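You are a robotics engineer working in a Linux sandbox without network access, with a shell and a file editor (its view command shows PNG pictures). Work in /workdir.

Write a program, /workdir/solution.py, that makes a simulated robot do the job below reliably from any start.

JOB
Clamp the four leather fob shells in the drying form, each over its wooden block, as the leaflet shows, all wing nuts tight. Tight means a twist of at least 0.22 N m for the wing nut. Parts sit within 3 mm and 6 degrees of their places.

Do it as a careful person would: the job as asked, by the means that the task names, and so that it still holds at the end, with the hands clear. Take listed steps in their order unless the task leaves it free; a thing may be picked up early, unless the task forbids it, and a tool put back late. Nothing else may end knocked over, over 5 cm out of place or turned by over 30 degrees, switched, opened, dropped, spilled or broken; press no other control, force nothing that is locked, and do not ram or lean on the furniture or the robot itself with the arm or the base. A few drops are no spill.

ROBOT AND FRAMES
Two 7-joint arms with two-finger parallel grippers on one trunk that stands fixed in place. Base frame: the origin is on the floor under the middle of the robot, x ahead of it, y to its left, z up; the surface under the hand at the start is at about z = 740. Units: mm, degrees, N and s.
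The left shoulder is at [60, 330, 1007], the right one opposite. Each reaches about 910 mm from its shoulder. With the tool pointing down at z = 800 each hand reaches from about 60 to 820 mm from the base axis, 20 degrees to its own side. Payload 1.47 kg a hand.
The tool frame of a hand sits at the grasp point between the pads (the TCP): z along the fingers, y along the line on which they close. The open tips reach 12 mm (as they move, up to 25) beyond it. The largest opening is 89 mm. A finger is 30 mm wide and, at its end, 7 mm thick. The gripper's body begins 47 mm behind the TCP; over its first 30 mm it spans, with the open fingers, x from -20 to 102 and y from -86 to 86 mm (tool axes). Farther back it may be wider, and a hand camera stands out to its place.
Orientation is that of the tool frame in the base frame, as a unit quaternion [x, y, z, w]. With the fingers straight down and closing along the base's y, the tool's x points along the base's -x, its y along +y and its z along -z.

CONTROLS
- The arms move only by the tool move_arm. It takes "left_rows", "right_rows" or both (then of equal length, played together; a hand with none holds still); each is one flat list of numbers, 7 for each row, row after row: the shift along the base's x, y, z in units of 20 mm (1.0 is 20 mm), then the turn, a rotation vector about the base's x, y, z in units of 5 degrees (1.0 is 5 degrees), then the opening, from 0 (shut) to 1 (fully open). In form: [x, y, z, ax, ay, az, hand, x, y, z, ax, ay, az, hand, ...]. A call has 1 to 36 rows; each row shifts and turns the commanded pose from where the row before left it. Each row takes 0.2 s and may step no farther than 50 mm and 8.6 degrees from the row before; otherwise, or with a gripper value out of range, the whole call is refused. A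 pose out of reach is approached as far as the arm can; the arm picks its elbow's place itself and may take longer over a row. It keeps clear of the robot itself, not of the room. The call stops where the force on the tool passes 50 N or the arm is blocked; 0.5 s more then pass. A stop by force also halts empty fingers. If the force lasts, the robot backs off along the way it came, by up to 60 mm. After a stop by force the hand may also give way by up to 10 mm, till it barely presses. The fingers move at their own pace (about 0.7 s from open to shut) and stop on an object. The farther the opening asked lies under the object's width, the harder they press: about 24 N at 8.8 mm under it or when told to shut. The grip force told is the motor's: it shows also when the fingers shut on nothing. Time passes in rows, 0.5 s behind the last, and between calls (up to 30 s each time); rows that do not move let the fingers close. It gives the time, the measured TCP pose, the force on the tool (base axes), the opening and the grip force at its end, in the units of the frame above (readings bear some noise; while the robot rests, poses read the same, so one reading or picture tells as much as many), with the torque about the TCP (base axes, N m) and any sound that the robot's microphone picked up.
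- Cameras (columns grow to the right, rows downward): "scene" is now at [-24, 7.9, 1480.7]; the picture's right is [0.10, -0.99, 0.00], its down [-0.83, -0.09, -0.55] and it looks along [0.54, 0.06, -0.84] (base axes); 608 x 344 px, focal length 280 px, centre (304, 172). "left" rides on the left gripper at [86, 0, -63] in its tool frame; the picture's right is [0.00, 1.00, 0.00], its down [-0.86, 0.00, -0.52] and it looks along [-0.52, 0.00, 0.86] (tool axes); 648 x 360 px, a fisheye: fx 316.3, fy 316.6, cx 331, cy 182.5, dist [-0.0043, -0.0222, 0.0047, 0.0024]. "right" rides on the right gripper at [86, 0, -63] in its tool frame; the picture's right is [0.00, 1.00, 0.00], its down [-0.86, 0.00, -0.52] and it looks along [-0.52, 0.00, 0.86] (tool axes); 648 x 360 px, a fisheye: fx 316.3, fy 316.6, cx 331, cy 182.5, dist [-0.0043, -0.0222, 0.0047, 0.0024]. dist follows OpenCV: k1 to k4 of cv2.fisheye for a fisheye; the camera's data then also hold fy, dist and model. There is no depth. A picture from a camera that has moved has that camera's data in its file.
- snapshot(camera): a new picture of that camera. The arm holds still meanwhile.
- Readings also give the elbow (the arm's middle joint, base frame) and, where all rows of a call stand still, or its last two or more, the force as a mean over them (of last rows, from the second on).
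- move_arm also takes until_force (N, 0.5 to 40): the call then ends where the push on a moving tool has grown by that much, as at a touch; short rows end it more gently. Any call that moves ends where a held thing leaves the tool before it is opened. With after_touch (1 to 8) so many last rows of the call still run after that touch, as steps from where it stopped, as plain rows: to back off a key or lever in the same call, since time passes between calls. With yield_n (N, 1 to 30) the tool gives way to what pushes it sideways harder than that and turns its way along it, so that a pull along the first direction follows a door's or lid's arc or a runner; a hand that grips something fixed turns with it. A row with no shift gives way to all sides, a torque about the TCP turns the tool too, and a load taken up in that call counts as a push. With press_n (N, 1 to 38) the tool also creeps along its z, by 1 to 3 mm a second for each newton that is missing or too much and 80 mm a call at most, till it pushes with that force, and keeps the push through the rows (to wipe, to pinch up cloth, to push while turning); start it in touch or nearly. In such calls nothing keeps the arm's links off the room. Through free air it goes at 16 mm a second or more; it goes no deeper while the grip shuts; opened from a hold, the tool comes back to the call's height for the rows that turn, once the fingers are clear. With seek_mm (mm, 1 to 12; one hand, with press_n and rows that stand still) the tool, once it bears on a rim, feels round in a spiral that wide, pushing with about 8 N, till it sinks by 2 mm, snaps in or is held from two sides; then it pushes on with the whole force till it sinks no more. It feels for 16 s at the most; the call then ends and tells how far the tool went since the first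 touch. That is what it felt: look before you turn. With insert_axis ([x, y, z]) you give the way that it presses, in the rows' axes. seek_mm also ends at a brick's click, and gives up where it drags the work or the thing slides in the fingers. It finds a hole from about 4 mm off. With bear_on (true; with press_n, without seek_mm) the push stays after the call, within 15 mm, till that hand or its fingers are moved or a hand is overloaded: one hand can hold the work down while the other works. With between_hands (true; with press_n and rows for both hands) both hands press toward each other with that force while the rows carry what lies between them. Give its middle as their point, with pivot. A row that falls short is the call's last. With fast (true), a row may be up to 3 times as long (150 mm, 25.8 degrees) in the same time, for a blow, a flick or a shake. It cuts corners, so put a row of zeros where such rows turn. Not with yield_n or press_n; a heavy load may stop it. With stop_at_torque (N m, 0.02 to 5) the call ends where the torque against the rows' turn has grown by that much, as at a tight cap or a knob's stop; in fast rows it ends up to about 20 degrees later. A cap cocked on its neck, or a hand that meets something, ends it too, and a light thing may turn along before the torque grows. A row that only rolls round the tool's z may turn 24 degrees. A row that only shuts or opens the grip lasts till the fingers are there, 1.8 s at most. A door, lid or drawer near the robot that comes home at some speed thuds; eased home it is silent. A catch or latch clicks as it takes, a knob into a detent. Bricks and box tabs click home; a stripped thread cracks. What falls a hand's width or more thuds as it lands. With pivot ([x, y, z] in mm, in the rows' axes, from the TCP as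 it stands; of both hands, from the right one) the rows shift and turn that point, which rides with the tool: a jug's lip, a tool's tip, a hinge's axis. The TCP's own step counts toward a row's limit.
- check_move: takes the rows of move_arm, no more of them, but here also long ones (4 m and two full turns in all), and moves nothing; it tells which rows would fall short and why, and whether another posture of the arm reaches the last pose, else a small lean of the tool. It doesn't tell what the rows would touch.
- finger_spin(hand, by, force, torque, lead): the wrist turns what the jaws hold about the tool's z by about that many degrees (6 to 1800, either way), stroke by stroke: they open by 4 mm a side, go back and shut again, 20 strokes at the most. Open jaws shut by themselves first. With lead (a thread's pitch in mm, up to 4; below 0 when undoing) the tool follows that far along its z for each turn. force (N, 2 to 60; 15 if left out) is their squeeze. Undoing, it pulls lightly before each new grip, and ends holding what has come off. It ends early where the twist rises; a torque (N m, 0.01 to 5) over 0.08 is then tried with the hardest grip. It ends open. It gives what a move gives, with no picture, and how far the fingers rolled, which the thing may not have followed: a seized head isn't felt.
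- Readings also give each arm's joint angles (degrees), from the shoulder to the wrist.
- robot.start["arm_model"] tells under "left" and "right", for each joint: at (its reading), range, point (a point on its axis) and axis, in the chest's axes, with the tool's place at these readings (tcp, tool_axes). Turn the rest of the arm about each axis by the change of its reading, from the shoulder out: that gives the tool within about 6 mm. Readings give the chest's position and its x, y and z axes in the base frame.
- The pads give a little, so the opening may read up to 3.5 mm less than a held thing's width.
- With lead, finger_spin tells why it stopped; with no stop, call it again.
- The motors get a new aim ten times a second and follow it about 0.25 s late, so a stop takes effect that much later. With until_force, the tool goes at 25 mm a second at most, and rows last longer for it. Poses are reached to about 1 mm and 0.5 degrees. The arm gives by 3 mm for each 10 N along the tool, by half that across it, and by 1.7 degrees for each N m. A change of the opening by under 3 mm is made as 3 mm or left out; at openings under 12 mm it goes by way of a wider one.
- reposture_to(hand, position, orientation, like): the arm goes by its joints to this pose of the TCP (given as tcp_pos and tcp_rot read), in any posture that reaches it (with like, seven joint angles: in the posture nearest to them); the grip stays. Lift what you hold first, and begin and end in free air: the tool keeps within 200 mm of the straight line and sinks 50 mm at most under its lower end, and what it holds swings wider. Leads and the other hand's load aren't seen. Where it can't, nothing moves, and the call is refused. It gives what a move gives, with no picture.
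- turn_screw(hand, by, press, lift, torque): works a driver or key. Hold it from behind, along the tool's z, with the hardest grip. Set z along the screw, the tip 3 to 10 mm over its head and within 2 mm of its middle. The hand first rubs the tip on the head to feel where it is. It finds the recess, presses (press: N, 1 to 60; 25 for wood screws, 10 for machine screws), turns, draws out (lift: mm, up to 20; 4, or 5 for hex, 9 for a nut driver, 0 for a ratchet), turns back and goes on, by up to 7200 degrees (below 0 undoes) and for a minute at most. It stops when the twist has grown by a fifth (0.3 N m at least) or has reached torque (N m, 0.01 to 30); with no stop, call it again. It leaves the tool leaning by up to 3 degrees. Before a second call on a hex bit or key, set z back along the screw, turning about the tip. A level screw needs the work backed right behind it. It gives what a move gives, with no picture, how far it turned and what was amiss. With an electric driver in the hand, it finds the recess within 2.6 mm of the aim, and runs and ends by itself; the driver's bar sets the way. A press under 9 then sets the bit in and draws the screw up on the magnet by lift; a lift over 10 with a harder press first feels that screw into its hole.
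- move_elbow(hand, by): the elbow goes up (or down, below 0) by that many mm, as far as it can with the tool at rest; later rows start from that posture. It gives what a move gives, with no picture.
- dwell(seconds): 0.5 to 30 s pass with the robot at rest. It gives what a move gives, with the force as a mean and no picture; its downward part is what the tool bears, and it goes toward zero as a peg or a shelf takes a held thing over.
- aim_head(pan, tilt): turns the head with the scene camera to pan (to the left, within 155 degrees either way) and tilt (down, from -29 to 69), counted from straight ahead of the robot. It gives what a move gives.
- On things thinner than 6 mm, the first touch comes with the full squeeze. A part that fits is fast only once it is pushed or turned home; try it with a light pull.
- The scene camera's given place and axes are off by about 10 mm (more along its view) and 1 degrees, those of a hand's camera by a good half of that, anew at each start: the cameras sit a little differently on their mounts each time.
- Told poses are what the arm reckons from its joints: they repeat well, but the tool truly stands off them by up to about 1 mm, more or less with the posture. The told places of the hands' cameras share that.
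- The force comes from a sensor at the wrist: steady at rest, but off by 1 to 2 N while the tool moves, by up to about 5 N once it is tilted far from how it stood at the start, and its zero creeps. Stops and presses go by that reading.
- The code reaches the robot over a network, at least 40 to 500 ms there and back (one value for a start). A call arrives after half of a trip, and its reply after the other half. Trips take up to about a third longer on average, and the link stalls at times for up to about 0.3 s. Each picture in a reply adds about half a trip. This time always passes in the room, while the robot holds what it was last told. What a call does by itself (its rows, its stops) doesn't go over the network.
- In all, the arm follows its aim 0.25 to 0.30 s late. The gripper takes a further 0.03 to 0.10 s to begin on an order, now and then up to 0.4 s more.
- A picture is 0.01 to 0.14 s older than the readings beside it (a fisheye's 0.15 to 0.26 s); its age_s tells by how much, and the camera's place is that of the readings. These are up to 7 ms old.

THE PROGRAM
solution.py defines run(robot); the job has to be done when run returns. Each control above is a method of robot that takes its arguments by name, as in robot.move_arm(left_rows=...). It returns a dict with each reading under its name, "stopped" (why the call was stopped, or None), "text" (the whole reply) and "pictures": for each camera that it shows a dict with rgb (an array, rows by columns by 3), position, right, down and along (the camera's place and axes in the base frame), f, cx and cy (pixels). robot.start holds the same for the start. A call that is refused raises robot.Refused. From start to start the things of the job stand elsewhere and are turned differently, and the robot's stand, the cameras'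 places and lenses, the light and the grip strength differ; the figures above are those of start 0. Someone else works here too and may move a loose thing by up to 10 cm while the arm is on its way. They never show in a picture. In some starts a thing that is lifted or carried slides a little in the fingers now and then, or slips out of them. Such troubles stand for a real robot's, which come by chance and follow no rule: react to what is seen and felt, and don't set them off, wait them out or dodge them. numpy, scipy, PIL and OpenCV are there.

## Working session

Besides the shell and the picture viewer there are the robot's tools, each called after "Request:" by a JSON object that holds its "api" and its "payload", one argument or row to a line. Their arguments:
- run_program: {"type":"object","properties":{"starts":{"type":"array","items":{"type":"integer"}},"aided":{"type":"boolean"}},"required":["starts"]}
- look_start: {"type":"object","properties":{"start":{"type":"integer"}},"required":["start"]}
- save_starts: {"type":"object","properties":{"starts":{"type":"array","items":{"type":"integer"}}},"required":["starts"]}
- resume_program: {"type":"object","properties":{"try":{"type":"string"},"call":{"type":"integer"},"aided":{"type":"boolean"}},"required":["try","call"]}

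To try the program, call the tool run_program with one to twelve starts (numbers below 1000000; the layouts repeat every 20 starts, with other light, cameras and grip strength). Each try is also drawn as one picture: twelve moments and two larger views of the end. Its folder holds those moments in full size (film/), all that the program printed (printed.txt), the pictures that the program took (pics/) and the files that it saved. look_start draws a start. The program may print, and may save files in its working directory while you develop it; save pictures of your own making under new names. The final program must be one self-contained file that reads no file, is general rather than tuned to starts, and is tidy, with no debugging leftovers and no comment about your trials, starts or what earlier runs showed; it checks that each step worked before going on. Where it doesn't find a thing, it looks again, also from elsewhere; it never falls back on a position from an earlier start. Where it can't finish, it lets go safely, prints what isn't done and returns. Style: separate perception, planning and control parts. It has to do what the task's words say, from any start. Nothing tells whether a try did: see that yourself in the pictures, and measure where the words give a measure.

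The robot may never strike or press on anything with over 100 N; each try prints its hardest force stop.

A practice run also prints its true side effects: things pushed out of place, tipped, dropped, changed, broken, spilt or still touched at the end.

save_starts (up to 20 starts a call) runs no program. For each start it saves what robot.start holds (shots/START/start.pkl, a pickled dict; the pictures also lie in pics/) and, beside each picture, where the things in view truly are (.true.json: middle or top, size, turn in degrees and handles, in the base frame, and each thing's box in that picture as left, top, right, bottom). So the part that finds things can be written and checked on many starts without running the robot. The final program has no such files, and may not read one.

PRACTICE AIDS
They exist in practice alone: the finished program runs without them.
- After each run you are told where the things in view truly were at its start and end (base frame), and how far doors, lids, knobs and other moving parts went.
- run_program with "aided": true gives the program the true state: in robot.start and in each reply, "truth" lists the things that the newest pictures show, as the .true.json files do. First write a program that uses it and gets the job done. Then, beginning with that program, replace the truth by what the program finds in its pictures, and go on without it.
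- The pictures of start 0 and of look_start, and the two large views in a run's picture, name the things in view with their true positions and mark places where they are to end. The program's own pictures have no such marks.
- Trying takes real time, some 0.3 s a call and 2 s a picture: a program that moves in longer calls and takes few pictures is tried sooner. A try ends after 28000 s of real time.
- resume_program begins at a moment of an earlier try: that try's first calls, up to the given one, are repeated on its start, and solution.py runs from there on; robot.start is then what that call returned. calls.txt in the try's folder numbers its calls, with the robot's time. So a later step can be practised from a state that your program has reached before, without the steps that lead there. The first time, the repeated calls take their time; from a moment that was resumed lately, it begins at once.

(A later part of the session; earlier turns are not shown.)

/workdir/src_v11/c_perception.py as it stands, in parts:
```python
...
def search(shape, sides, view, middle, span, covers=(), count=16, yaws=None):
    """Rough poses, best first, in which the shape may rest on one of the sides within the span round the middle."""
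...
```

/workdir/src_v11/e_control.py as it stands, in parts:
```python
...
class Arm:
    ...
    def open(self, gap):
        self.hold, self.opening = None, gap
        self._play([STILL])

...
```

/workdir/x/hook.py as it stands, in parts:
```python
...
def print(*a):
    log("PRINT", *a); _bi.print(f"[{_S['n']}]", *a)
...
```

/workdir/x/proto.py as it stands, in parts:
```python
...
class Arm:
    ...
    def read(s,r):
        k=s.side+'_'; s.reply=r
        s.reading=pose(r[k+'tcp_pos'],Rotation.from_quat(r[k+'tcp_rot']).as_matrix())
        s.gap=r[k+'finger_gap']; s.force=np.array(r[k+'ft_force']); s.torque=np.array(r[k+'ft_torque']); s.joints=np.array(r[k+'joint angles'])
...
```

View /workdir/v/a.png

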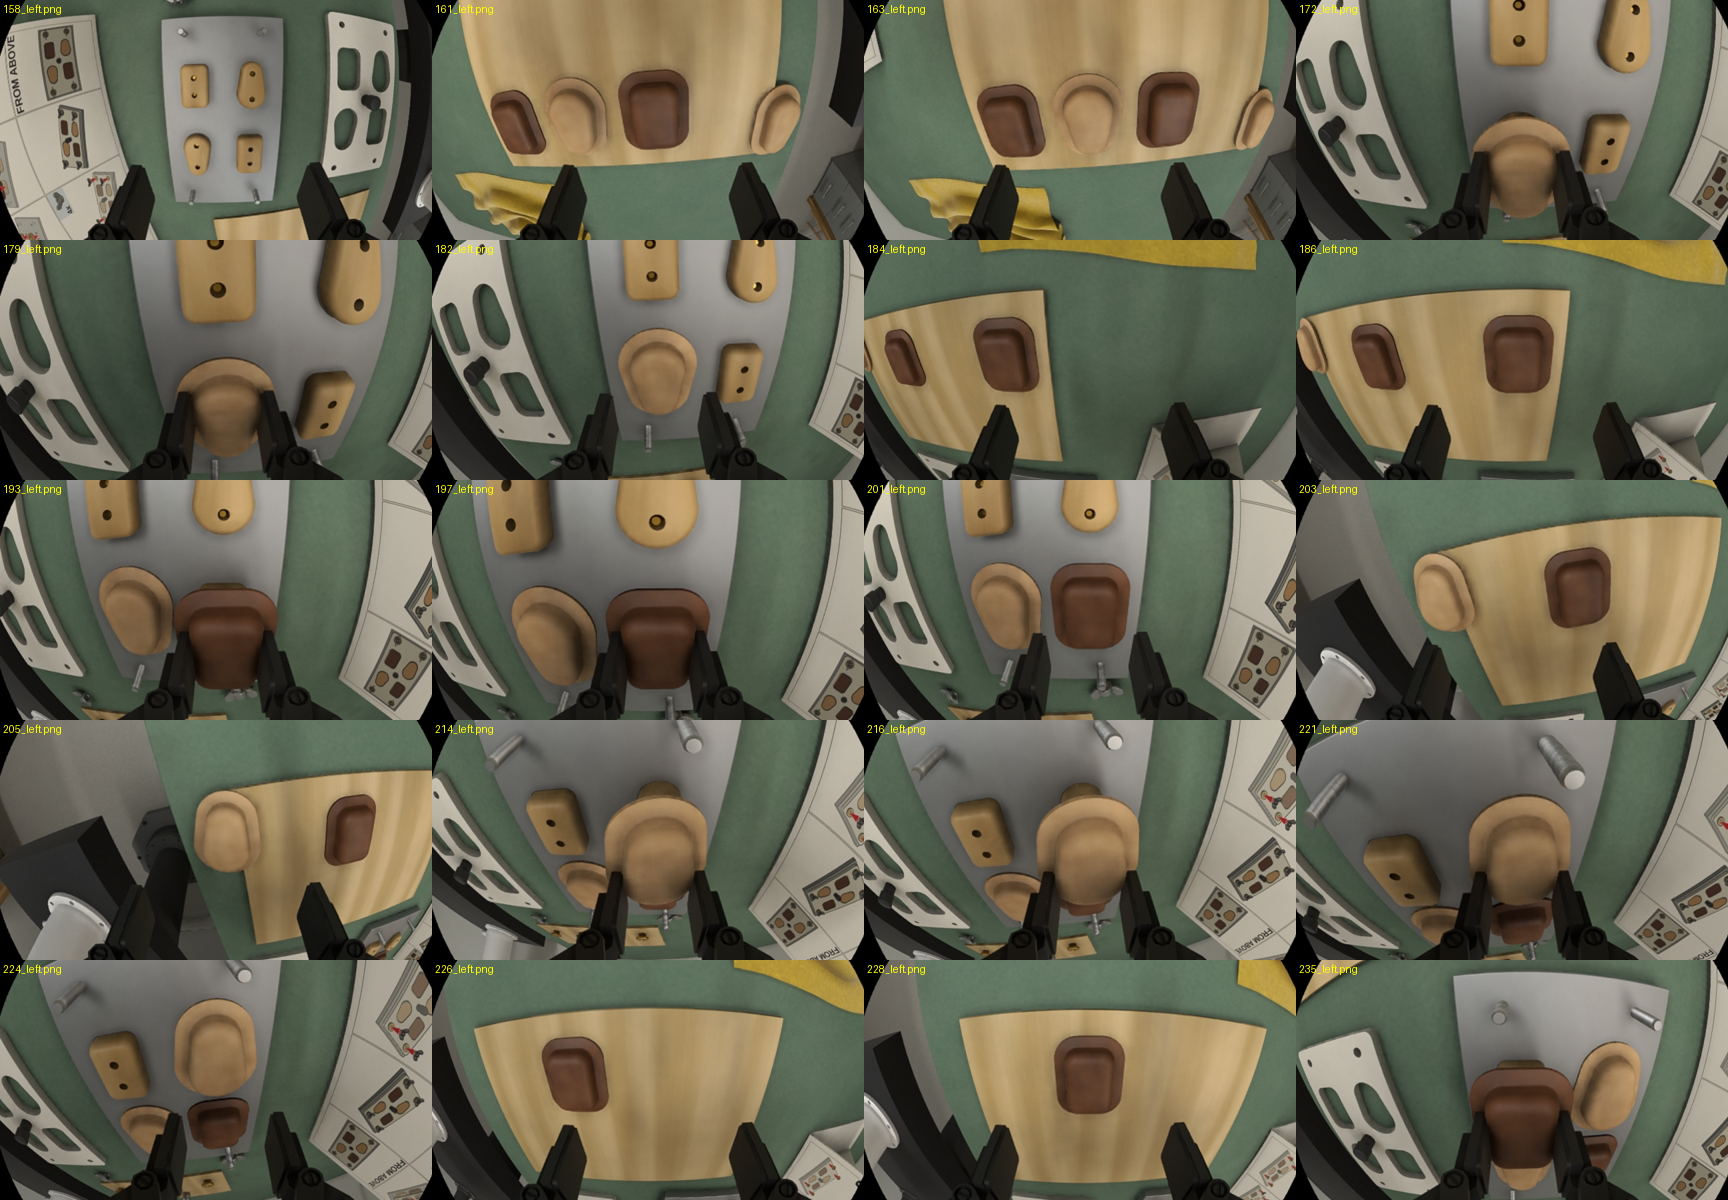

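View /workdir/v/b.png

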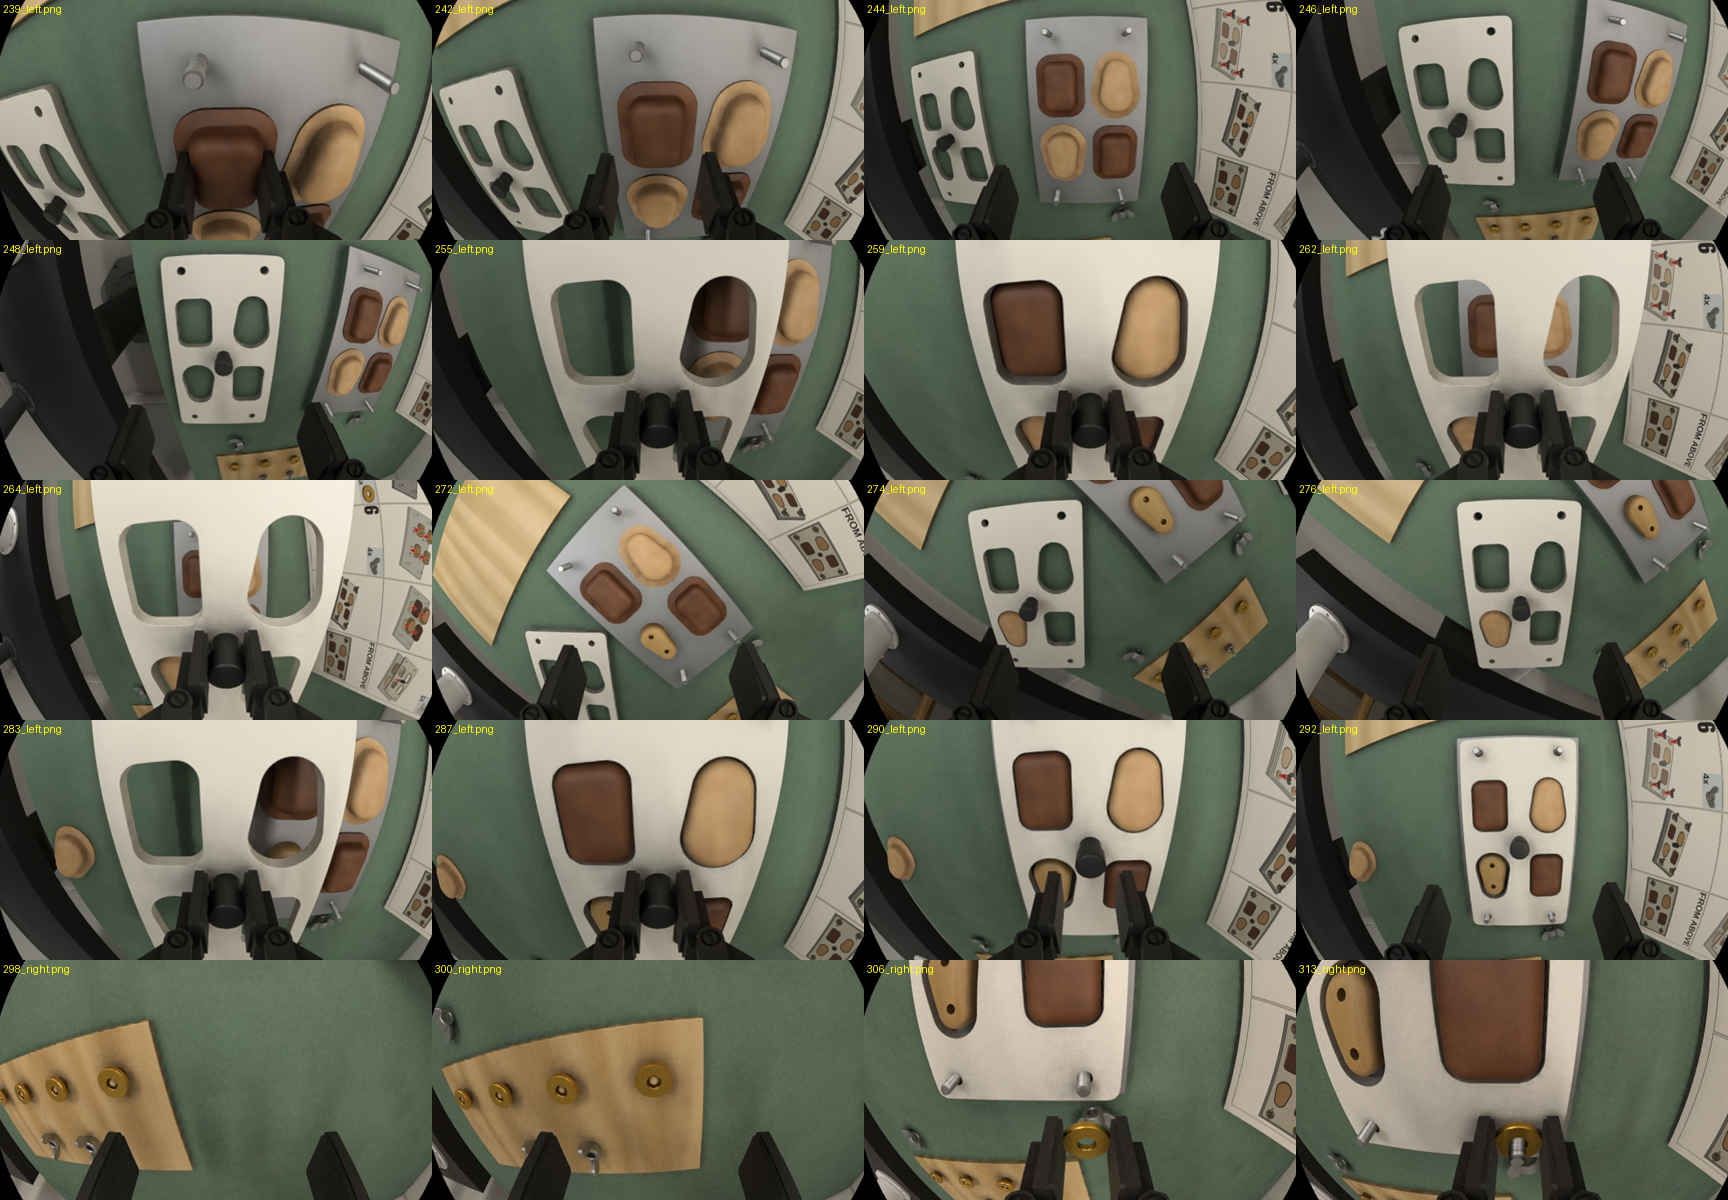

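```bash
cd /workdir && cat > t96.py <<'E'
import glob,re
for f in sorted(glob.glob('runs/0*/log.txt')):
    L=open(f).read().split('\n'); on=False; out=[]
    for l in L:
        if '== insert frame' in l: on=True; out.append('|')
        elif on and re.search(r'\] == ',l): on=False
        if on:
            m=re.search(r'move_arm (\w) \d+ \{(.*?)\} \[(.*?)\].* F \[(.*?)\]',l)
            if m: out.append(('feel' if 'until' in m[2] else 'seek' if 'seek' in m[2] else 'press')+' %.1f'%float(m[3].split()[2]))
            m=re.search(r'lower (\w+) \[(.*?)\]',l)
            if m: out.append(m[1]+' ['+' '.join(m[2].split())+']')
    if out: print(f.split('/')[1],' '.join(out))
E
python3 t96.py > /tmp/fr.txt; wc -l /tmp/fr.txt; grep -c press /tmp/fr.txt; grep -c False /tmp/fr.txt; grep "press\|False" /tmp/fr.txt | cut -c1-260; echo; grep -v press /tmp/fr.txt | tail -12; ls x; sed -n 254,266p runs/028_start3008/calls.txt
```

```text
96 /tmp/fr.txt
25
2
013_start101 | feel 826.0 press 825.9 seek 800.9 True [3.2 -3.7 0.5 0. -1.5 -0.1]
013_start102 | feel 826.2 press 826.2 seek 799.1 True [1.5 1.5 0.5 -0. 0. -0.3]
013_start103 | feel 803.7 press 799.0 True [1. 0.2 -0.5 0.1 0.3 -0.3]
013_start109 | feel 802.3 press 798.5 True [-0.1 0.2 0.1 0.1 -0. -0.]
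015_start112 | feel 815.9 press 812.1 feel 807.1 press 803.1 feel 799.3 True [0.2 0.8 0.5 -0.1 -0.4 -0.1]
015_start113 | feel 824.8 press 824.8 seek 810.4 feel 810.3 press 809.7 False [1.3 -3.3 11.1 -6.7 0.7 0.3] feel 823.7 press 824.0 seek 796.8 True [1.2 -2.9 -1. 0.1 -0. 0.4]
015_start116 | feel 824.2 press 819.1 feel 818.8 press 814.0 feel 811.5 press 806.7 False [0.5 0.5 8.2 0.1 -0. 0.1] feel 824.3 press 819.2 feel 798.4 True [0.3 0.2 0. 0.3 0.3 0.1]
015_start117 | feel 824.7 press 824.5 seek 797.8 True [-0.2 -0.8 0.3 0. -0.1 -0.]
015_start131 | feel 825.9 press 825.6 seek 799.5 True [2.1 -1.6 -1.8 -0.1 -0.1 0.1]
017_start142 | feel 823.9 press 819.2 feel 798.8 True [-0.1 0. 0.2 -0.2 -0. -0.2]
017_start148 | feel 824.0 press 819.0 feel 798.5 True [0.1 0.4 0.6 -0.1 0.1 -0.1]
017_start154 | feel 825.9 press 825.9 seek 799.6 True [1.2 1.1 0.1 -0.3 -0.8 -0.2]
021_start1034 | feel 806.1 press 805.5 True [0.7 -0.8 5.7 -0.8 0.1 -0.1]
021_start1053 | feel 822.6 press 817.6 feel 804.6 press 804.0 True [0.2 -1.1 1.8 -1.1 -0.2 -0.1]
022_start1005 | | feel 819.5 press 813.3 feel 798.3 True [0.4 -0.2 -0.5 -0. 0. -0.1]
022_start123 | feel 804.0 press 803.6 True [0.6 -0.5 0.6 -0. 0.1 0.1]
022_start138 | feel 824.7 press 819.1 feel 798.6 True [-0.7 0.3 -0.1 0. -0.1 -0.1]
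022_start142 | feel 803.0 press 802.6 True [0.9 -0. -0.5 0. 0. -0.]
023_start1014 | | feel 825.3 press 819.8 feel 798.8 True [0.2 0.1 0.7 0.1 0.1 0.]
023_start1047 | | feel 803.4 press 803.1 True [0.1 -0. 4.6 -0.6 0.4 -0.2]
023_start127 | feel 823.4 press 819.3 feel 797.6 True [-0.1 -0.5 0.6 -0.1 0.1 -0.]
024_start2004 | feel 816.8 press 811.1 feel 805.0 press 799.8 True [0. 0.3 1.7 0.8 -0.2 -0.1]
024_start2009 | feel 804.3 press 800.2 True [0.1 -0.5 2. -0.9 -0.1 0.2]
024_start2016 | feel 823.8 press 818.8 feel 811.5 press 808.0 feel 804.5 press 801.4 True [0.9 0.4 3.1 1.9 -0.4 -0.1]
026_start2003 | feel 818.4 press 812.9 feel 797.3 True [0. -0.3 0.2 0.1 0.3 0.1]

025_start2007 | feel 797.6 True [0.5 0. 0.2 -0.1 -0.1 0.2]
025_start2010 | feel 798.3 True [-0.2 -0.1 0.2 -0. 0. -0.1]
025_start2011 | feel 799.6 True [-0. -0.3 -0.1 -0.1 -0. -0.2]
025_start2012 | feel 798.4 True [0.1 0. 0.6 0.1 0.2 -0.3]
025_start2013 | feel 798.7 True [0.5 -0.2 0.5 -0.1 0.2 -0.1]
025_start2014 | feel 799.2 True [0.2 -0.2 0.7 0.1 -0.1 -0.3]
025_start2015 | feel 798.9 True [0.8 0.3 0.6 0.1 0.3 0.2]
025_start2016 | feel 797.6 True [0.1 0.4 -0.7 -0. 0. 0.1]
025_start2017 | feel 799.5 True [-0.4 -0.2 0.7 -0. 0.2 0.]
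025_start2018 | feel 800.8 True [0.8 -0.2 0.8 -0.1 -0. -0.]
026_start2011 | feel 799.4 True [0.6 0.7 0.4 0.1 0.1 0.]
026_start2018 | feel 797.4 True [-0.1 0.2 0.7 0.1 0. -0.1]
curve.py
drops.py
e4.py
e5.py
e6.py
e7.py
e8.py
e9.py
elbow.py
hook.py
proto.py
stop_frame.py
touchtest.py
trials.py
254 466.1 s move_arm
255 469.1 s reposture_to
256 471.6 s move_arm
257 473.8 s move_arm
258 474.1 s snapshot
259 475.6 s move_arm
260 475.9 s snapshot
261 481.6 s move_arm
262 483.4 s move_arm
263 484.8 s move_arm
264 486.2 s move_arm
265 488.4 s move_arm
266 488.7 s snapshot
```

```bash
cd /workdir && cat > t97.py <<'E'
import glob,re,collections
C=collections.Counter()
for f in sorted(glob.glob('runs/02[1-6]*/log.txt')):
    name=None
    for l in open(f):
        m=re.search(r'== insert (.*?) \[',l)
        if m: name=m[1]
        m=re.search(r'\] lower (\w+) \[(.*?)\]',l)
        if m:
            C[name,m[1]]+=1
            if m[1]=='False' and name!='wing nut' and name!='washer': print(f.split('/')[1],name,l.strip())
print(sorted(C.items()))
E
python3 t97.py; cat lib.py | head -60
```

```text
022_start1005 square block [167 390] lower False [ 0.3 -0.1  7.8  0.1 -0.  -0. ]
022_start123 oval block [72 175] lower False [ 0.7 -0.7  7.9 -3.3 -0.2  0.1]
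023_start128 oval block [83 179] lower False [ 0.3 -0.7  7.7  0.3  1.3  0. ]
023_start128 oval block [94 191] lower False [ 0.4 -0.6  7.5 -0.1  0.   0.1]
024_start2001 oval block [75 169] lower False [-0.3 -0.5  7.3 -0.1 -0.2 -0. ]
[(('frame', 'True'), 58), (('oval block', 'False'), 4), (('oval block', 'True'), 123), (('oval shell', 'True'), 119), (('square block', 'False'), 1), (('square block', 'True'), 121), (('square shell', 'True'), 119), (('washer', 'False'), 8), (('washer', 'True'), 224), (('wing nut', 'False'), 12), (('wing nut', 'True'), 187)]
import pickle,json,glob,os,sys,time
for f in sorted(glob.glob('/workdir/src/[a-f]_*.py')): exec(compile(open(f).read(),f,'exec'))
def loadp(f):
    d=pickle.load(open(f,'rb')); return list(d['pictures'].values())[0]
def save(n,im): cv2.imwrite('/workdir/v/'+n+'.png',np.ascontiguousarray(im[...,::-1]) if im.ndim==3 else im)
def draw(view,items,sc=1.5,mask=False,im=None):
    im=np.clip(view.rgb,0,255).astype(np.uint8) if im is None else im
    im=cv2.resize((255*(im/255.)**.8).astype(np.uint8),None,fx=sc,fy=sc,interpolation=cv2.INTER_CUBIC)
    if mask:
        m=cv2.resize(view.hidden(),None,fx=sc,fy=sc)>.5; im[cv2.Canny(m.astype(np.uint8)*255,50,100)>0]=(255,0,0)
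    for sh,T in items:
        P,n,K=contour(sh,T,view); uv=view.project(carry(T,P))
        for u in uv:
            x,y=np.round((u+.5)*sc-.5).astype(int)
            if 0<=x<im.shape[1] and 0<=y<im.shape[0]: im[y:y+1+(sc>2),x:x+1+(sc>2)]=(0,255,255)
    return im
np.set_printoptions(precision=2,suppress=True,linewidth=200)
def truth_of(s):
    T={}
    for f in glob.glob(f'/workdir/shots/{s}/pics/*.true.json'):
        d=json.load(open(f))
        for t in (d if isinstance(d,list) else d['things']): T[(t['name'],tuple(t['centre']))]=t
    return list(T.values())
def load_view(f,optics):
    d=pickle.load(open(f,'rb')); p=list(d['pictures'].values())[0]
    if 'correction' in d and np.abs(d['correction']-np.eye(4)).max()>0: optics.correction=d['correction']
    return View(p,optics,d.get('gap'))
def views_of(s,side,names):
    o=Optics(); return [load_view(f'/workdir/runs/009_start{s}/{side}_{n}.pkl',o) for n in names]
_optics={}
def run_view(run,n):
    """View for snapshot call n of a run folder, with the optics' mat colour learnt from the earlier pictures."""
    d=f'/workdir/runs/{run}'
    looks=sorted(int(os.path.basename(f)[4:-3]) for f in glob.glob(d+'/look*.pk'))
    pics=sorted((f for f in glob.glob(d+'/pics/*.png') if 'scene' not in f and '/000_' not in f),key=lambda f:int(os.path.basename(f).split('_')[0]))
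    def pic(f):
        p=json.load(open(f[:-4]+'.json')); p['rgb']=cv2.imread(f)[...,::-1].copy(); return p
    f=pics[looks.index(n)]; side=f.split('_')[-1][:-4]
    if (run,side) not in _optics:
        o=_optics[run,side]=Optics()
        for g in [g for g in pics if side in os.path.basename(g)][:14]: View(pic(g),o)
    o=copy.copy(_optics[run,side]); o.mat_samples=list(o.mat_samples)
    m=pickle.load(open(f'{d}/look{n}.pk','rb')); o.correction=m['correction']
    v=View(pic(f),o,m['gap']); v.meta=m; v.raw=pic(f)['rgb']; return v
def crop(view,items,centre,half=55,sc=4):
    u=view.project(np.array(centre,float)); im=draw(view,items,sc,im=getattr(view,'raw',None))
    im=cv2.copyMakeBorder(im,half*sc,half*sc,half*sc,half*sc,cv2.BORDER_CONSTANT)
    x,y=np.clip(np.round(u*sc).astype(int),0,np.array(view.size)*sc); return im[y:y+2*half*sc,x:x+2*half*sc]
def grid(ims,cols):
    ims=list(ims)+[np.zeros_like(ims[0])]*(-len(ims)%cols)
    return np.vstack([np.hstack(ims[i:i+cols]) for i in range(0,len(ims),cols)])
```

```bash
cd /workdir && paste <(grep snapshot runs/028_start3008/calls.txt) <(ls runs/028_start3008/pics | grep png | grep -v ^000) | sed -n 60,74p; sed -n 266,286p runs/028_start3008/calls.txt; cat x/stop_frame.py; grep -A14 "== insert frame" runs/021_start1034/log.txt runs/023_start1047/log.txt | sed -E 's/ q \[.*sw -?[0-9]+//' | cut -c1-250
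```

```text
208 396.1 s snapshot	244_left.png
210 398.6 s snapshot	246_left.png
212 400.4 s snapshot	248_left.png
218 410.7 s snapshot	255_left.png
222 417.1 s snapshot	259_left.png
225 421.1 s snapshot	262_left.png
227 424.3 s snapshot	264_left.png
234 436.6 s snapshot	272_left.png
236 439.1 s snapshot	274_left.png
238 440.9 s snapshot	276_left.png
244 451.9 s snapshot	283_left.png
248 459.0 s snapshot	287_left.png
251 462.4 s snapshot	290_left.png
253 464.3 s snapshot	292_left.png
258 474.1 s snapshot	298_right.png
266 488.7 s snapshot
267 490.6 s move_arm
268 491.8 s move_arm
269 493.0 s move_arm
270 495.6 s move_arm
271 496.8 s move_arm
272 497.0 s snapshot
273 498.9 s move_arm
274 500.7 s move_arm
275 501.0 s snapshot
276 503.3 s move_arm
277 503.6 s snapshot
278 505.1 s move_arm
279 505.4 s snapshot
280 511.2 s move_arm
281 513.0 s move_arm
282 514.2 s move_arm
283 515.6 s move_arm
284 518.6 s move_arm
285 521.6 s move_arm
286 521.9 s snapshot
def _stop(r, j, places):
    if places[0].shape is FRAME: raise Impasse("dev stop")
_wrap(Job, "review", after=_stop)
runs/021_start1034/log.txt:[227 498] == insert frame [0. 0.] real 656
runs/021_start1034/log.txt-[228 501]    . move_arm l 6  [522.5  89.9 845. ] tw 116.2 ln 0.2 gap 21.8 F [-0.3, -0.1, -2.6] T [0.02, -0.05, 0.0] 
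runs/021_start1034/log.txt-[228 501] miss [-0.8  0.8  0.1 -0.   0.  -0.1]
runs/021_start1034/log.txt-[229 501]    . snapshot left
runs/021_start1034/log.txt-[229 501] held [-0.2  0.  -0.2  0.3 -0.4  0.2] q0.96 d0.80 v0.48 [522.1  89.9 824. ] 
runs/021_start1034/log.txt-[229 501] form True [ 0.   0.   1.1 -0.1] [611.7  90.7 757. ] yaw -91.4 tilt 0.0 q0.93 v0.15
runs/021_start1034/log.txt-[230 504]    . move_arm l 6  [611.7  90.9 830.9] tw 112.3 ln 0.4 gap 21.8 F [-0.1, 0.0, -2.9] T [0.01, -0.04, 0.0] 
runs/021_start1034/log.txt-[231 507]    . move_arm l 11 {'until_force': 2.5} [611.3  91.  806.1] tw 112.3 ln 0.4 gap 21.8 F [0.1, -0.1, -2.2] T [0.02, -0.03, 0.03] stopped in row 11 (left hand): the force on the tool changed by as much as was asked; 
runs/021_start1034/log.txt-[232 508]    . move_arm l 2 {'press_n': 6} [612.6  90.7 805.5] tw 112.1 ln 0.3 gap 21.8 F [-1.8, 1.3, 5.1] T [-0.03, 0.23, -0.06] 
runs/021_start1034/log.txt-[233 508]    . snapshot left
runs/021_start1034/log.txt-[233 508] held [-0.3 -0.  -0.   0.  -0.4 -0.1] q0.97 d0.80 v0.48 [612.5  90.1 784.7] 
runs/021_start1034/log.txt-[233 508] lower True [ 0.7 -0.8  5.7 -0.8  0.1 -0.1]
runs/021_start1034/log.txt-[234 511]    . move_arm l 1  [611.4  91.  801. ] tw 112.3 ln 0.6 gap 32.6 F [-0.1, -0.1, -0.6] T [0.03, -0.03, -0.01] 
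runs/021_start1034/log.txt-[235 513]    . move_arm l 5  [611.5  91.2 846.6] tw 112.3 ln 0.6 gap 32.6 F [-0.3, -0.1, -0.2] T [0.02, -0.06, 0.0] 
runs/021_start1034/log.txt-[236 513]    . snapshot left
--
runs/023_start1047/log.txt:[270 514] == insert frame [0. 0.] real 954
runs/023_start1047/log.txt-[271 515]    . move_arm l 3  [400.4  55.1 839.9] tw 131.5 ln 0.3 gap 21.6 F [0.1, 0.0, -1.9] T [-0.02, 0.02, -0.01] 
runs/023_start1047/log.txt-[271 515] INJECT drop frame [400.1  55.9 799.9]
runs/023_start1047/log.txt-[272 516]    . move_arm l 1  [400.4  55.1 839.9] tw 131.5 ln 0.3 gap 31.7 F [0.2, 0.2, 0.7] T [-0.04, 0.03, -0.01] 
runs/023_start1047/log.txt-[273 518]    . move_arm l 3  [400.4  54.9 859.5] tw 131.5 ln 0.3 gap 31.7 F [0.4, 0.0, 0.3] T [0.01, 0.06, 0.0] 
runs/023_start1047/log.txt-[274 519]    . move_arm l 1  [400.4  54.8 859.4] tw 131.5 ln 0.3 gap 0.0 F [0.2, -0.1, 0.3] T [0.01, 0.03, -0.01] 
runs/023_start1047/log.txt-[274 519] SETBACK in insert the frame slipped out of the fingers
runs/023_start1047/log.txt-[274 519] PRINT Trying again, as the frame slipped out of the fingers.
runs/023_start1047/log.txt-[274 519] == recover frame [0. 0.] real 963
runs/023_start1047/log.txt-[275 520]    . move_arm l 1  [400.4  54.8 859.4] tw 131.5 ln 0.3 gap 10.8 F [0.2, -0.2, 0.2] T [0.03, 0.04, -0.01] 
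runs/023_start1047/log.txt-[276 522]    . move_arm l 5  [400.8  54.6 904.8] tw 131.5 ln 0.3 gap 10.8 F [0.2, 0.1, 0.4] T [-0.02, 0.03, -0.01] 
runs/023_start1047/log.txt-[277 524]    . move_arm l 6  [590.6  52.8 919.7] tw 120.6 ln 14.6 gap 88.7 F [0.6, 0.0, 0.4] T [-0.01, 0.09, 0.02] 
runs/023_start1047/log.txt-[277 524] miss [ 0.3 -0.8  0.9  0.5 -0.2 -0.4]
runs/023_start1047/log.txt-[278 524]    . snapshot left
runs/023_start1047/log.txt-[278 524] bias [-0.31, -0.17, -0.49, 0.09, -0.17, -0.06]
--
runs/023_start1047/log.txt:[289 547] == insert frame [0. 0.] real 1002
runs/023_start1047/log.txt-[290 549]    . move_arm l 6  [501.5  45.2 843.7] tw -62.4 ln 0.3 gap 21.6 F [0.3, 0.1, -1.8] T [-0.01, 0.05, 0.0] 
runs/023_start1047/log.txt-[291 549]    . snapshot left
runs/023_start1047/log.txt-[291 549] held [-0.3  0.3 -0.4 -0.1 -0.1 -0. ] q0.92 d0.80 v0.52 [501.3  46.2 823.5] 
runs/023_start1047/log.txt-[291 549] form True [-0.2  0.1  1.1 -0. ] [590.5  46.6 756. ] yaw -95.4 tilt 0.0 q0.97 v0.15
runs/023_start1047/log.txt-[292 552]    . move_arm l 6  [590.6  46.1 829.7] tw -67.4 ln 0.1 gap 21.6 F [0.2, 0.0, -2.0] T [0.0, 0.04, 0.0] 
runs/023_start1047/log.txt-[293 555]    . move_arm l 12 {'until_force': 2.5} [590.3  46.2 803.4] tw -67.4 ln 0.3 gap 21.6 F [0.2, 0.1, -1.5] T [0.02, 0.04, 0.0] stopped in row 12 (left hand): the force on the tool changed by as much as was asked; the
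runs/023_start1047/log.txt-[294 556]    . move_arm l 2 {'press_n': 6} [591.7  46.  803.1] tw -67.6 ln 0.3 gap 21.6 F [-1.8, 1.5, 5.7] T [-0.01, 0.24, -0.07] 
runs/023_start1047/log.txt-[295 556]    . snapshot left
runs/023_start1047/log.txt-[295 556] held [ 0.3 -0.   0.   0.   0.6 -0.1] q0.94 d0.80 v0.53 [590.8  46.7 782.6] 
runs/023_start1047/log.txt-[295 556] lower True [ 0.1 -0.   4.6 -0.6  0.4 -0.2]
runs/023_start1047/log.txt-[296 558]    . move_arm l 1  [591.9  45.9 803.2] tw -67.6 ln 0.3 gap 32.8 F [0.1, 0.0, 0.5] T [0.0, 0.02, -0.01] 
runs/023_start1047/log.txt-[297 560]    . move_arm l 5  [590.1  46.2 843.9] tw -67.6 ln 0.3 gap 32.8 F [0.2, 0.1, 0.3] T [-0.01, 0.04, -0.01] 
runs/023_start1047/log.txt-[297 560] miss [ 1.8 -0.3  4.3  0.   0.   0. ]
runs/023_start1047/log.txt-[298 560]    . snapshot left
```

```bash
cd /workdir && cp solution.py final_028.py && cat > solution.py <<'E'
import numpy as np
def run(robot):
    def show(tag, r):
        print(tag, r["left_tcp_pos"], r["left_finger_gap"], r["left_ft_force"], r["left_ft_torque"], (r.get("stopped") or "")[:50])
    def truth(tag):
        r = robot.snapshot(camera="left")
        for t in r["truth"]:
            if any(k in t["name"] for k in ("frame", "shell", "base", "block")) and "board" not in t["name"]:
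                print("   ", tag, {k: v for k, v in t.items() if k in ("name", "centre", "yaw", "tilt", "turn", "top")})
    show("start", robot.start); truth("stalled")
    show("open", robot.move_arm(left_rows=[0,0,0,0,0,0,33/88.8]))
    show("rise", robot.move_arm(left_rows=[0,0,0.75,0,0,0,33/88.8]*3+[0,0,0,0,0,0,1]))
    truth("released")
    show("rise", robot.move_arm(left_rows=[0,0,1.5,0,0,0,1]*3))
    truth("released high")
E
```

```text
(no output)
```

Request:
{"api": "resume_program", "payload": {
  "try": "028_start3008",
  "call": 221,
  "aided": true
}}

```text
start 3008: the program ran to its end; ended at 424 s after 6 calls; force stops 0; side effects: none; picture: runs/029_start3008/film.png
truly, at the start (base frame, mm): drying form base middle [592.0, 70.0, 762.0], turned -97.0 degrees; oval form block middle [444.0, 299.0, 753.0], turned 83.0 degrees; square form block middle [387.0, 236.0, 751.0], turned -22.0 degrees; square form block middle [530.0, 259.0, 753.0], turned 77.0 degrees; oval form block middle [637.0, 305.0, 752.0], turned 45.0 degrees; oval leather shell middle [518.0, 413.0, 755.0], turned 89.0 degrees; square leather shell middle [591.0, 413.0, 755.0], turned -91.0 degrees; square leather shell middle [445.0, 414.0, 755.0], turned -91.0 degrees; oval leather shell middle [322.0, 435.0, 753.0], turned 79.0 degrees; clamp frame middle [375.0, 68.0, 759.0], turned -94.0 degrees; brass washer middle [379.0, -197.0, 756.0], turned 92.0 degrees; brass washer middle [443.0, -195.0, 756.0], turned 92.0 degrees; brass washer middle [507.0, -193.0, 756.0], turned 92.0 degrees; brass washer middle [571.0, -191.0, 756.0], turned 92.0 degrees; wing nut middle [388.0, -119.0, 748.0], turned -71.0 degrees; wing nut middle [445.0,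 -265.0, 757.0], turned 84.0 degrees
truly, at the end (base frame, mm): drying form base middle [592.0, 70.0, 762.0], turned -97.0 degrees; oval leather shell middle [554.0, 29.0, 765.0], turned -97.0 degrees; square leather shell middle [621.0, 21.0, 765.0], turned -97.0 degrees; square leather shell middle [564.0, 118.0, 765.0], turned -97.0 degrees; oval leather shell middle [631.0, 110.0, 765.0], turned 84.0 degrees; clamp frame middle [592.0, 69.0, 778.0], turned -97.0 degrees; brass washer middle [379.0, -197.0, 756.0], turned 92.0 degrees; brass washer middle [443.0, -195.0, 756.0], turned 92.0 degrees; brass washer middle [507.0, -193.0, 756.0], turned 92.0 degrees; brass washer middle [571.0, -191.0, 756.0], turned 92.0 degrees; wing nut middle [388.0, -119.0, 748.0], turned -71.0 degrees; wing nut middle [445.0, -265.0, 757.0], turned 84.0 degrees; wing nut middle [509.0, -263.0, 757.0], turned 96.0 degrees; wing nut middle [627.0, -98.0, 748.0], turned 8.0 degrees; drying form leaflet middle [845.0, 106.0, 873.0], turned -89.0 degrees; wing nut board middle [476.0, -234.0, 748.0], turned -88.0 degrees
re': [564.0, 118.0, 765.0], 'yaw': -97.0, 'tilt': 0}
    stalled {'name': 'oval leather shell', 'centre': [631.0, 110.0, 765.0], 'yaw': 84.0, 'tilt': 0}
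    stalled {'name': 'clamp frame', 'centre': [592.0, 70.0, 785.0], 'yaw': -97.0, 'tilt': 1}
open [592.0, 68.8, 802.4] 32.7 [0.1, -0.8, -0.4] [0.12, 0.02, -0.01] 
rise [591.8, 68.9, 846.9] 88.8 [0.4, -0.5, -0.4] [0.08, 0.06, -0.01] 
    released {'name': 'drying form base', 'centre': [592.0, 70.0, 762.0], 'yaw': -97.0, 'tilt': 0}
    released {'name': 'oval form block', 'centre': [631.0, 111.0, 763.0], 'yaw': 83.0, 'tilt': 0}
    released {'name': 'square form block', 'centre': [564.0, 119.0, 763.0], 'yaw': -97.0, 'tilt': 0}
    released {'name': 'square form block', 'centre': [621.0, 21.0, 763.0], 'yaw': 83.0, 'tilt': 0}
    released {'name': 'oval form block', 'centre': [553.0, 29.0, 763.0], 'yaw': -97.0, 'tilt': 0}
    released {'name': 'oval leather shell', 'centre': [554.0, 29.0, 765.0], 'yaw': -97.0, 'tilt': 0}
    released {'name': 'square leather shell', 'centre': [621.0, 21.0, 765.0], 'yaw': -97.0, 'tilt': 0}
    released {'name': 'square leather shell', 'centre': [564.0, 118.0, 765.0], 'yaw': -97.0, 'tilt': 0}
    released {'name': 'oval leather shell', 'centre': [631.0, 110.0, 765.0], 'yaw': 84.0, 'tilt': 0}
    released {'name': 'clamp frame', 'centre': [592.0, 69.0, 778.0], 'yaw': -97.0, 'tilt': 0}
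rise [591.9, 68.8, 936.5] 88.8 [0.2, -0.2, -0.4] [0.03, 0.03, 0.0] 
    released high {'name': 'drying form base', 'centre': [592.0, 70.0, 762.0], 'yaw': -97.0, 'tilt': 0}
    released high {'name': 'oval form block', 'centre': [631.0, 111.0, 763.0], 'yaw': 83.0, 'tilt': 0}
    released high {'name': 'square form block', 'centre': [564.0, 119.0, 763.0], 'yaw': -97.0, 'tilt': 0}
    released high {'name': 'square form block', 'centre': [621.0, 21.0, 763.0], 'yaw': 83.0, 'tilt': 0}
    released high {'name': 'oval form block', 'centre': [553.0, 29.0, 763.0], 'yaw': -97.0, 'tilt': 0}
    released high {'name': 'oval leather shell', 'centre': [554.0, 29.0, 765.0], 'yaw': -97.0, 'tilt': 0}
    released high {'name': 'square leather shell', 'centre': [621.0, 21.0, 765.0], 'yaw': -97.0, 'tilt': 0}
    released high {'name': 'square leather shell', 'centre': [564.0, 118.0, 765.0], 'yaw': -97.0, 'tilt': 0}
    released high {'name': 'oval leather shell', 'centre': [631.0, 110.0, 765.0], 'yaw': 84.0, 'tilt': 0}
    released high {'name': 'clamp frame', 'centre': [592.0, 69.0, 778.0], 'yaw': -97.0, 'tilt': 0}
```

```bash
cd /workdir && cp final_028.py solution.py && cat t70.py | head -60 && grep -n "== complete\|== install washer\|== install frame" runs/025_start2003/log.txt | head; grep -B6 -m1 "== install washer" runs/025_start2003/log.txt | cut -c1-200
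```

```text
from lib import *
def world_of(s,framed=True):
    st=pickle.load(open(f'/workdir/shots/{s}/start.pkl','rb')); v=View(st['pictures']['scene'],Optics()); w=World()
    T=truth_of(s); b=next(t for t in T if 'base' in t['name'])
    w.base=BASE.twin_nearest(level_pose(*b['centre'][:2],756,b['yaw']),level_pose(0,0,0,-90))
    w.fence_in(table_corners(v,w.grid,740))
    l=find_large(LEAFLET,v,w.base[:3,3]+(250,0,-16),350,[(BASE,w.base)],(-40,41),(25,25,3,.1,1,6))
    w.leaflet=level_pose(*l.pose[:2,3],740,azimuth(l.pose[:3,0])) if l else None
    w.map_ground(v)
    near=np.abs(carry(inverse(w.base),w.grid.all_places(756))[...,:2]); w.ground[(near[...,0]<230)&(near[...,1]<200)]=0
    if framed:
        for n in ('blocks','shells','frame','washers'):
            for p in STEPS[n]: w.fitted[p]=p.pose
    for side in SIDES: w.parking[side]=parking(side,Relief(w))
    return w
if __name__=='__main__':
  for s in (1011,1036):
    w=world_of(s); print(s,w.base[:3,3],w.leaflet[:3,3],carry(inverse(w.base),w.leaflet[:3,3])); r=Relief(w)
    rng=np.random.default_rng(0)
    for ly in (86,95,105,115,125,135,145):
        row=[]
        for yaw in (0,45,90,135):
            c=carry(w.base,(rng.uniform(-150,150),ly,0))
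            T=NUT.resting(turn(Z,yaw)@turn(X,90),740,c); P=carry(T,NUT.points)
            if carry(inverse(w.base),P)[:,1].min()<75 or carry(inverse(w.leaflet),P)[:,0].max()>0: row.append('   --   '); continue
            part=Sighting(NUT,T,1,1,1); t=time.time()
            g=plan_grasp(part,NUT_PLACES[0],r); txt='none' if g is None else f'det{g.detours} cr{g.cramped:.0f}'
            if g is None or g.cramped>25:
                d=plan_drag(part,NUT_PLACES[0],r,lambda *a:0); txt+=' nodrag' if d is None else f' drag{d.shift[:2].round()} ln{180-tilt(d.tool):.0f} cr{d.cramped:.0f}'
            row.append(txt+f' ({time.time()-t:.0f}s)')
        print(ly,' | '.join(row))
107:[66 155] == complete real 289
359:[215 393] == complete real 507
723:[426 762] == complete real 895
724:[426 762] == install frame [0. 0.] real 895
761:[446 792] == complete real 935
762:[446 792] == install washer [108.  45.] real 935
834:[482 848] == install washer [-108.  -45.] real 998
904:[522 910] == install washer [108. -45.] real 1112
994:[571 983] == install washer [-108.   45.] real 1246
[444 791] home True frame [ 0.   0.   0.  -0.2  0.   0. ] m0.83 
[445 792]    . move_arm l 3  [590.1  47.4 922. ] tw -61.9 ln 14.9 gap 88.7 F [0.4, -0.9, -0.1] T [0.13, 0.09, -0.01] q [  3  24  24  97   4  54 -67] el [ 224  300 1254] sw 35 
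[446 792]    . snapshot left
[446 792] form True [ 0.1  0.5 -0.2 -0. ] [590.8  53.2 755.6] yaw -89.4 tilt 0.0 q0.90 v1.00
[446 792] home True frame [ 0.  -0.  -0.1  0.2  0.1 -0. ] m0.83 
[446 792] == complete real 935
[446 792] == install washer [108.  45.] real 935
```

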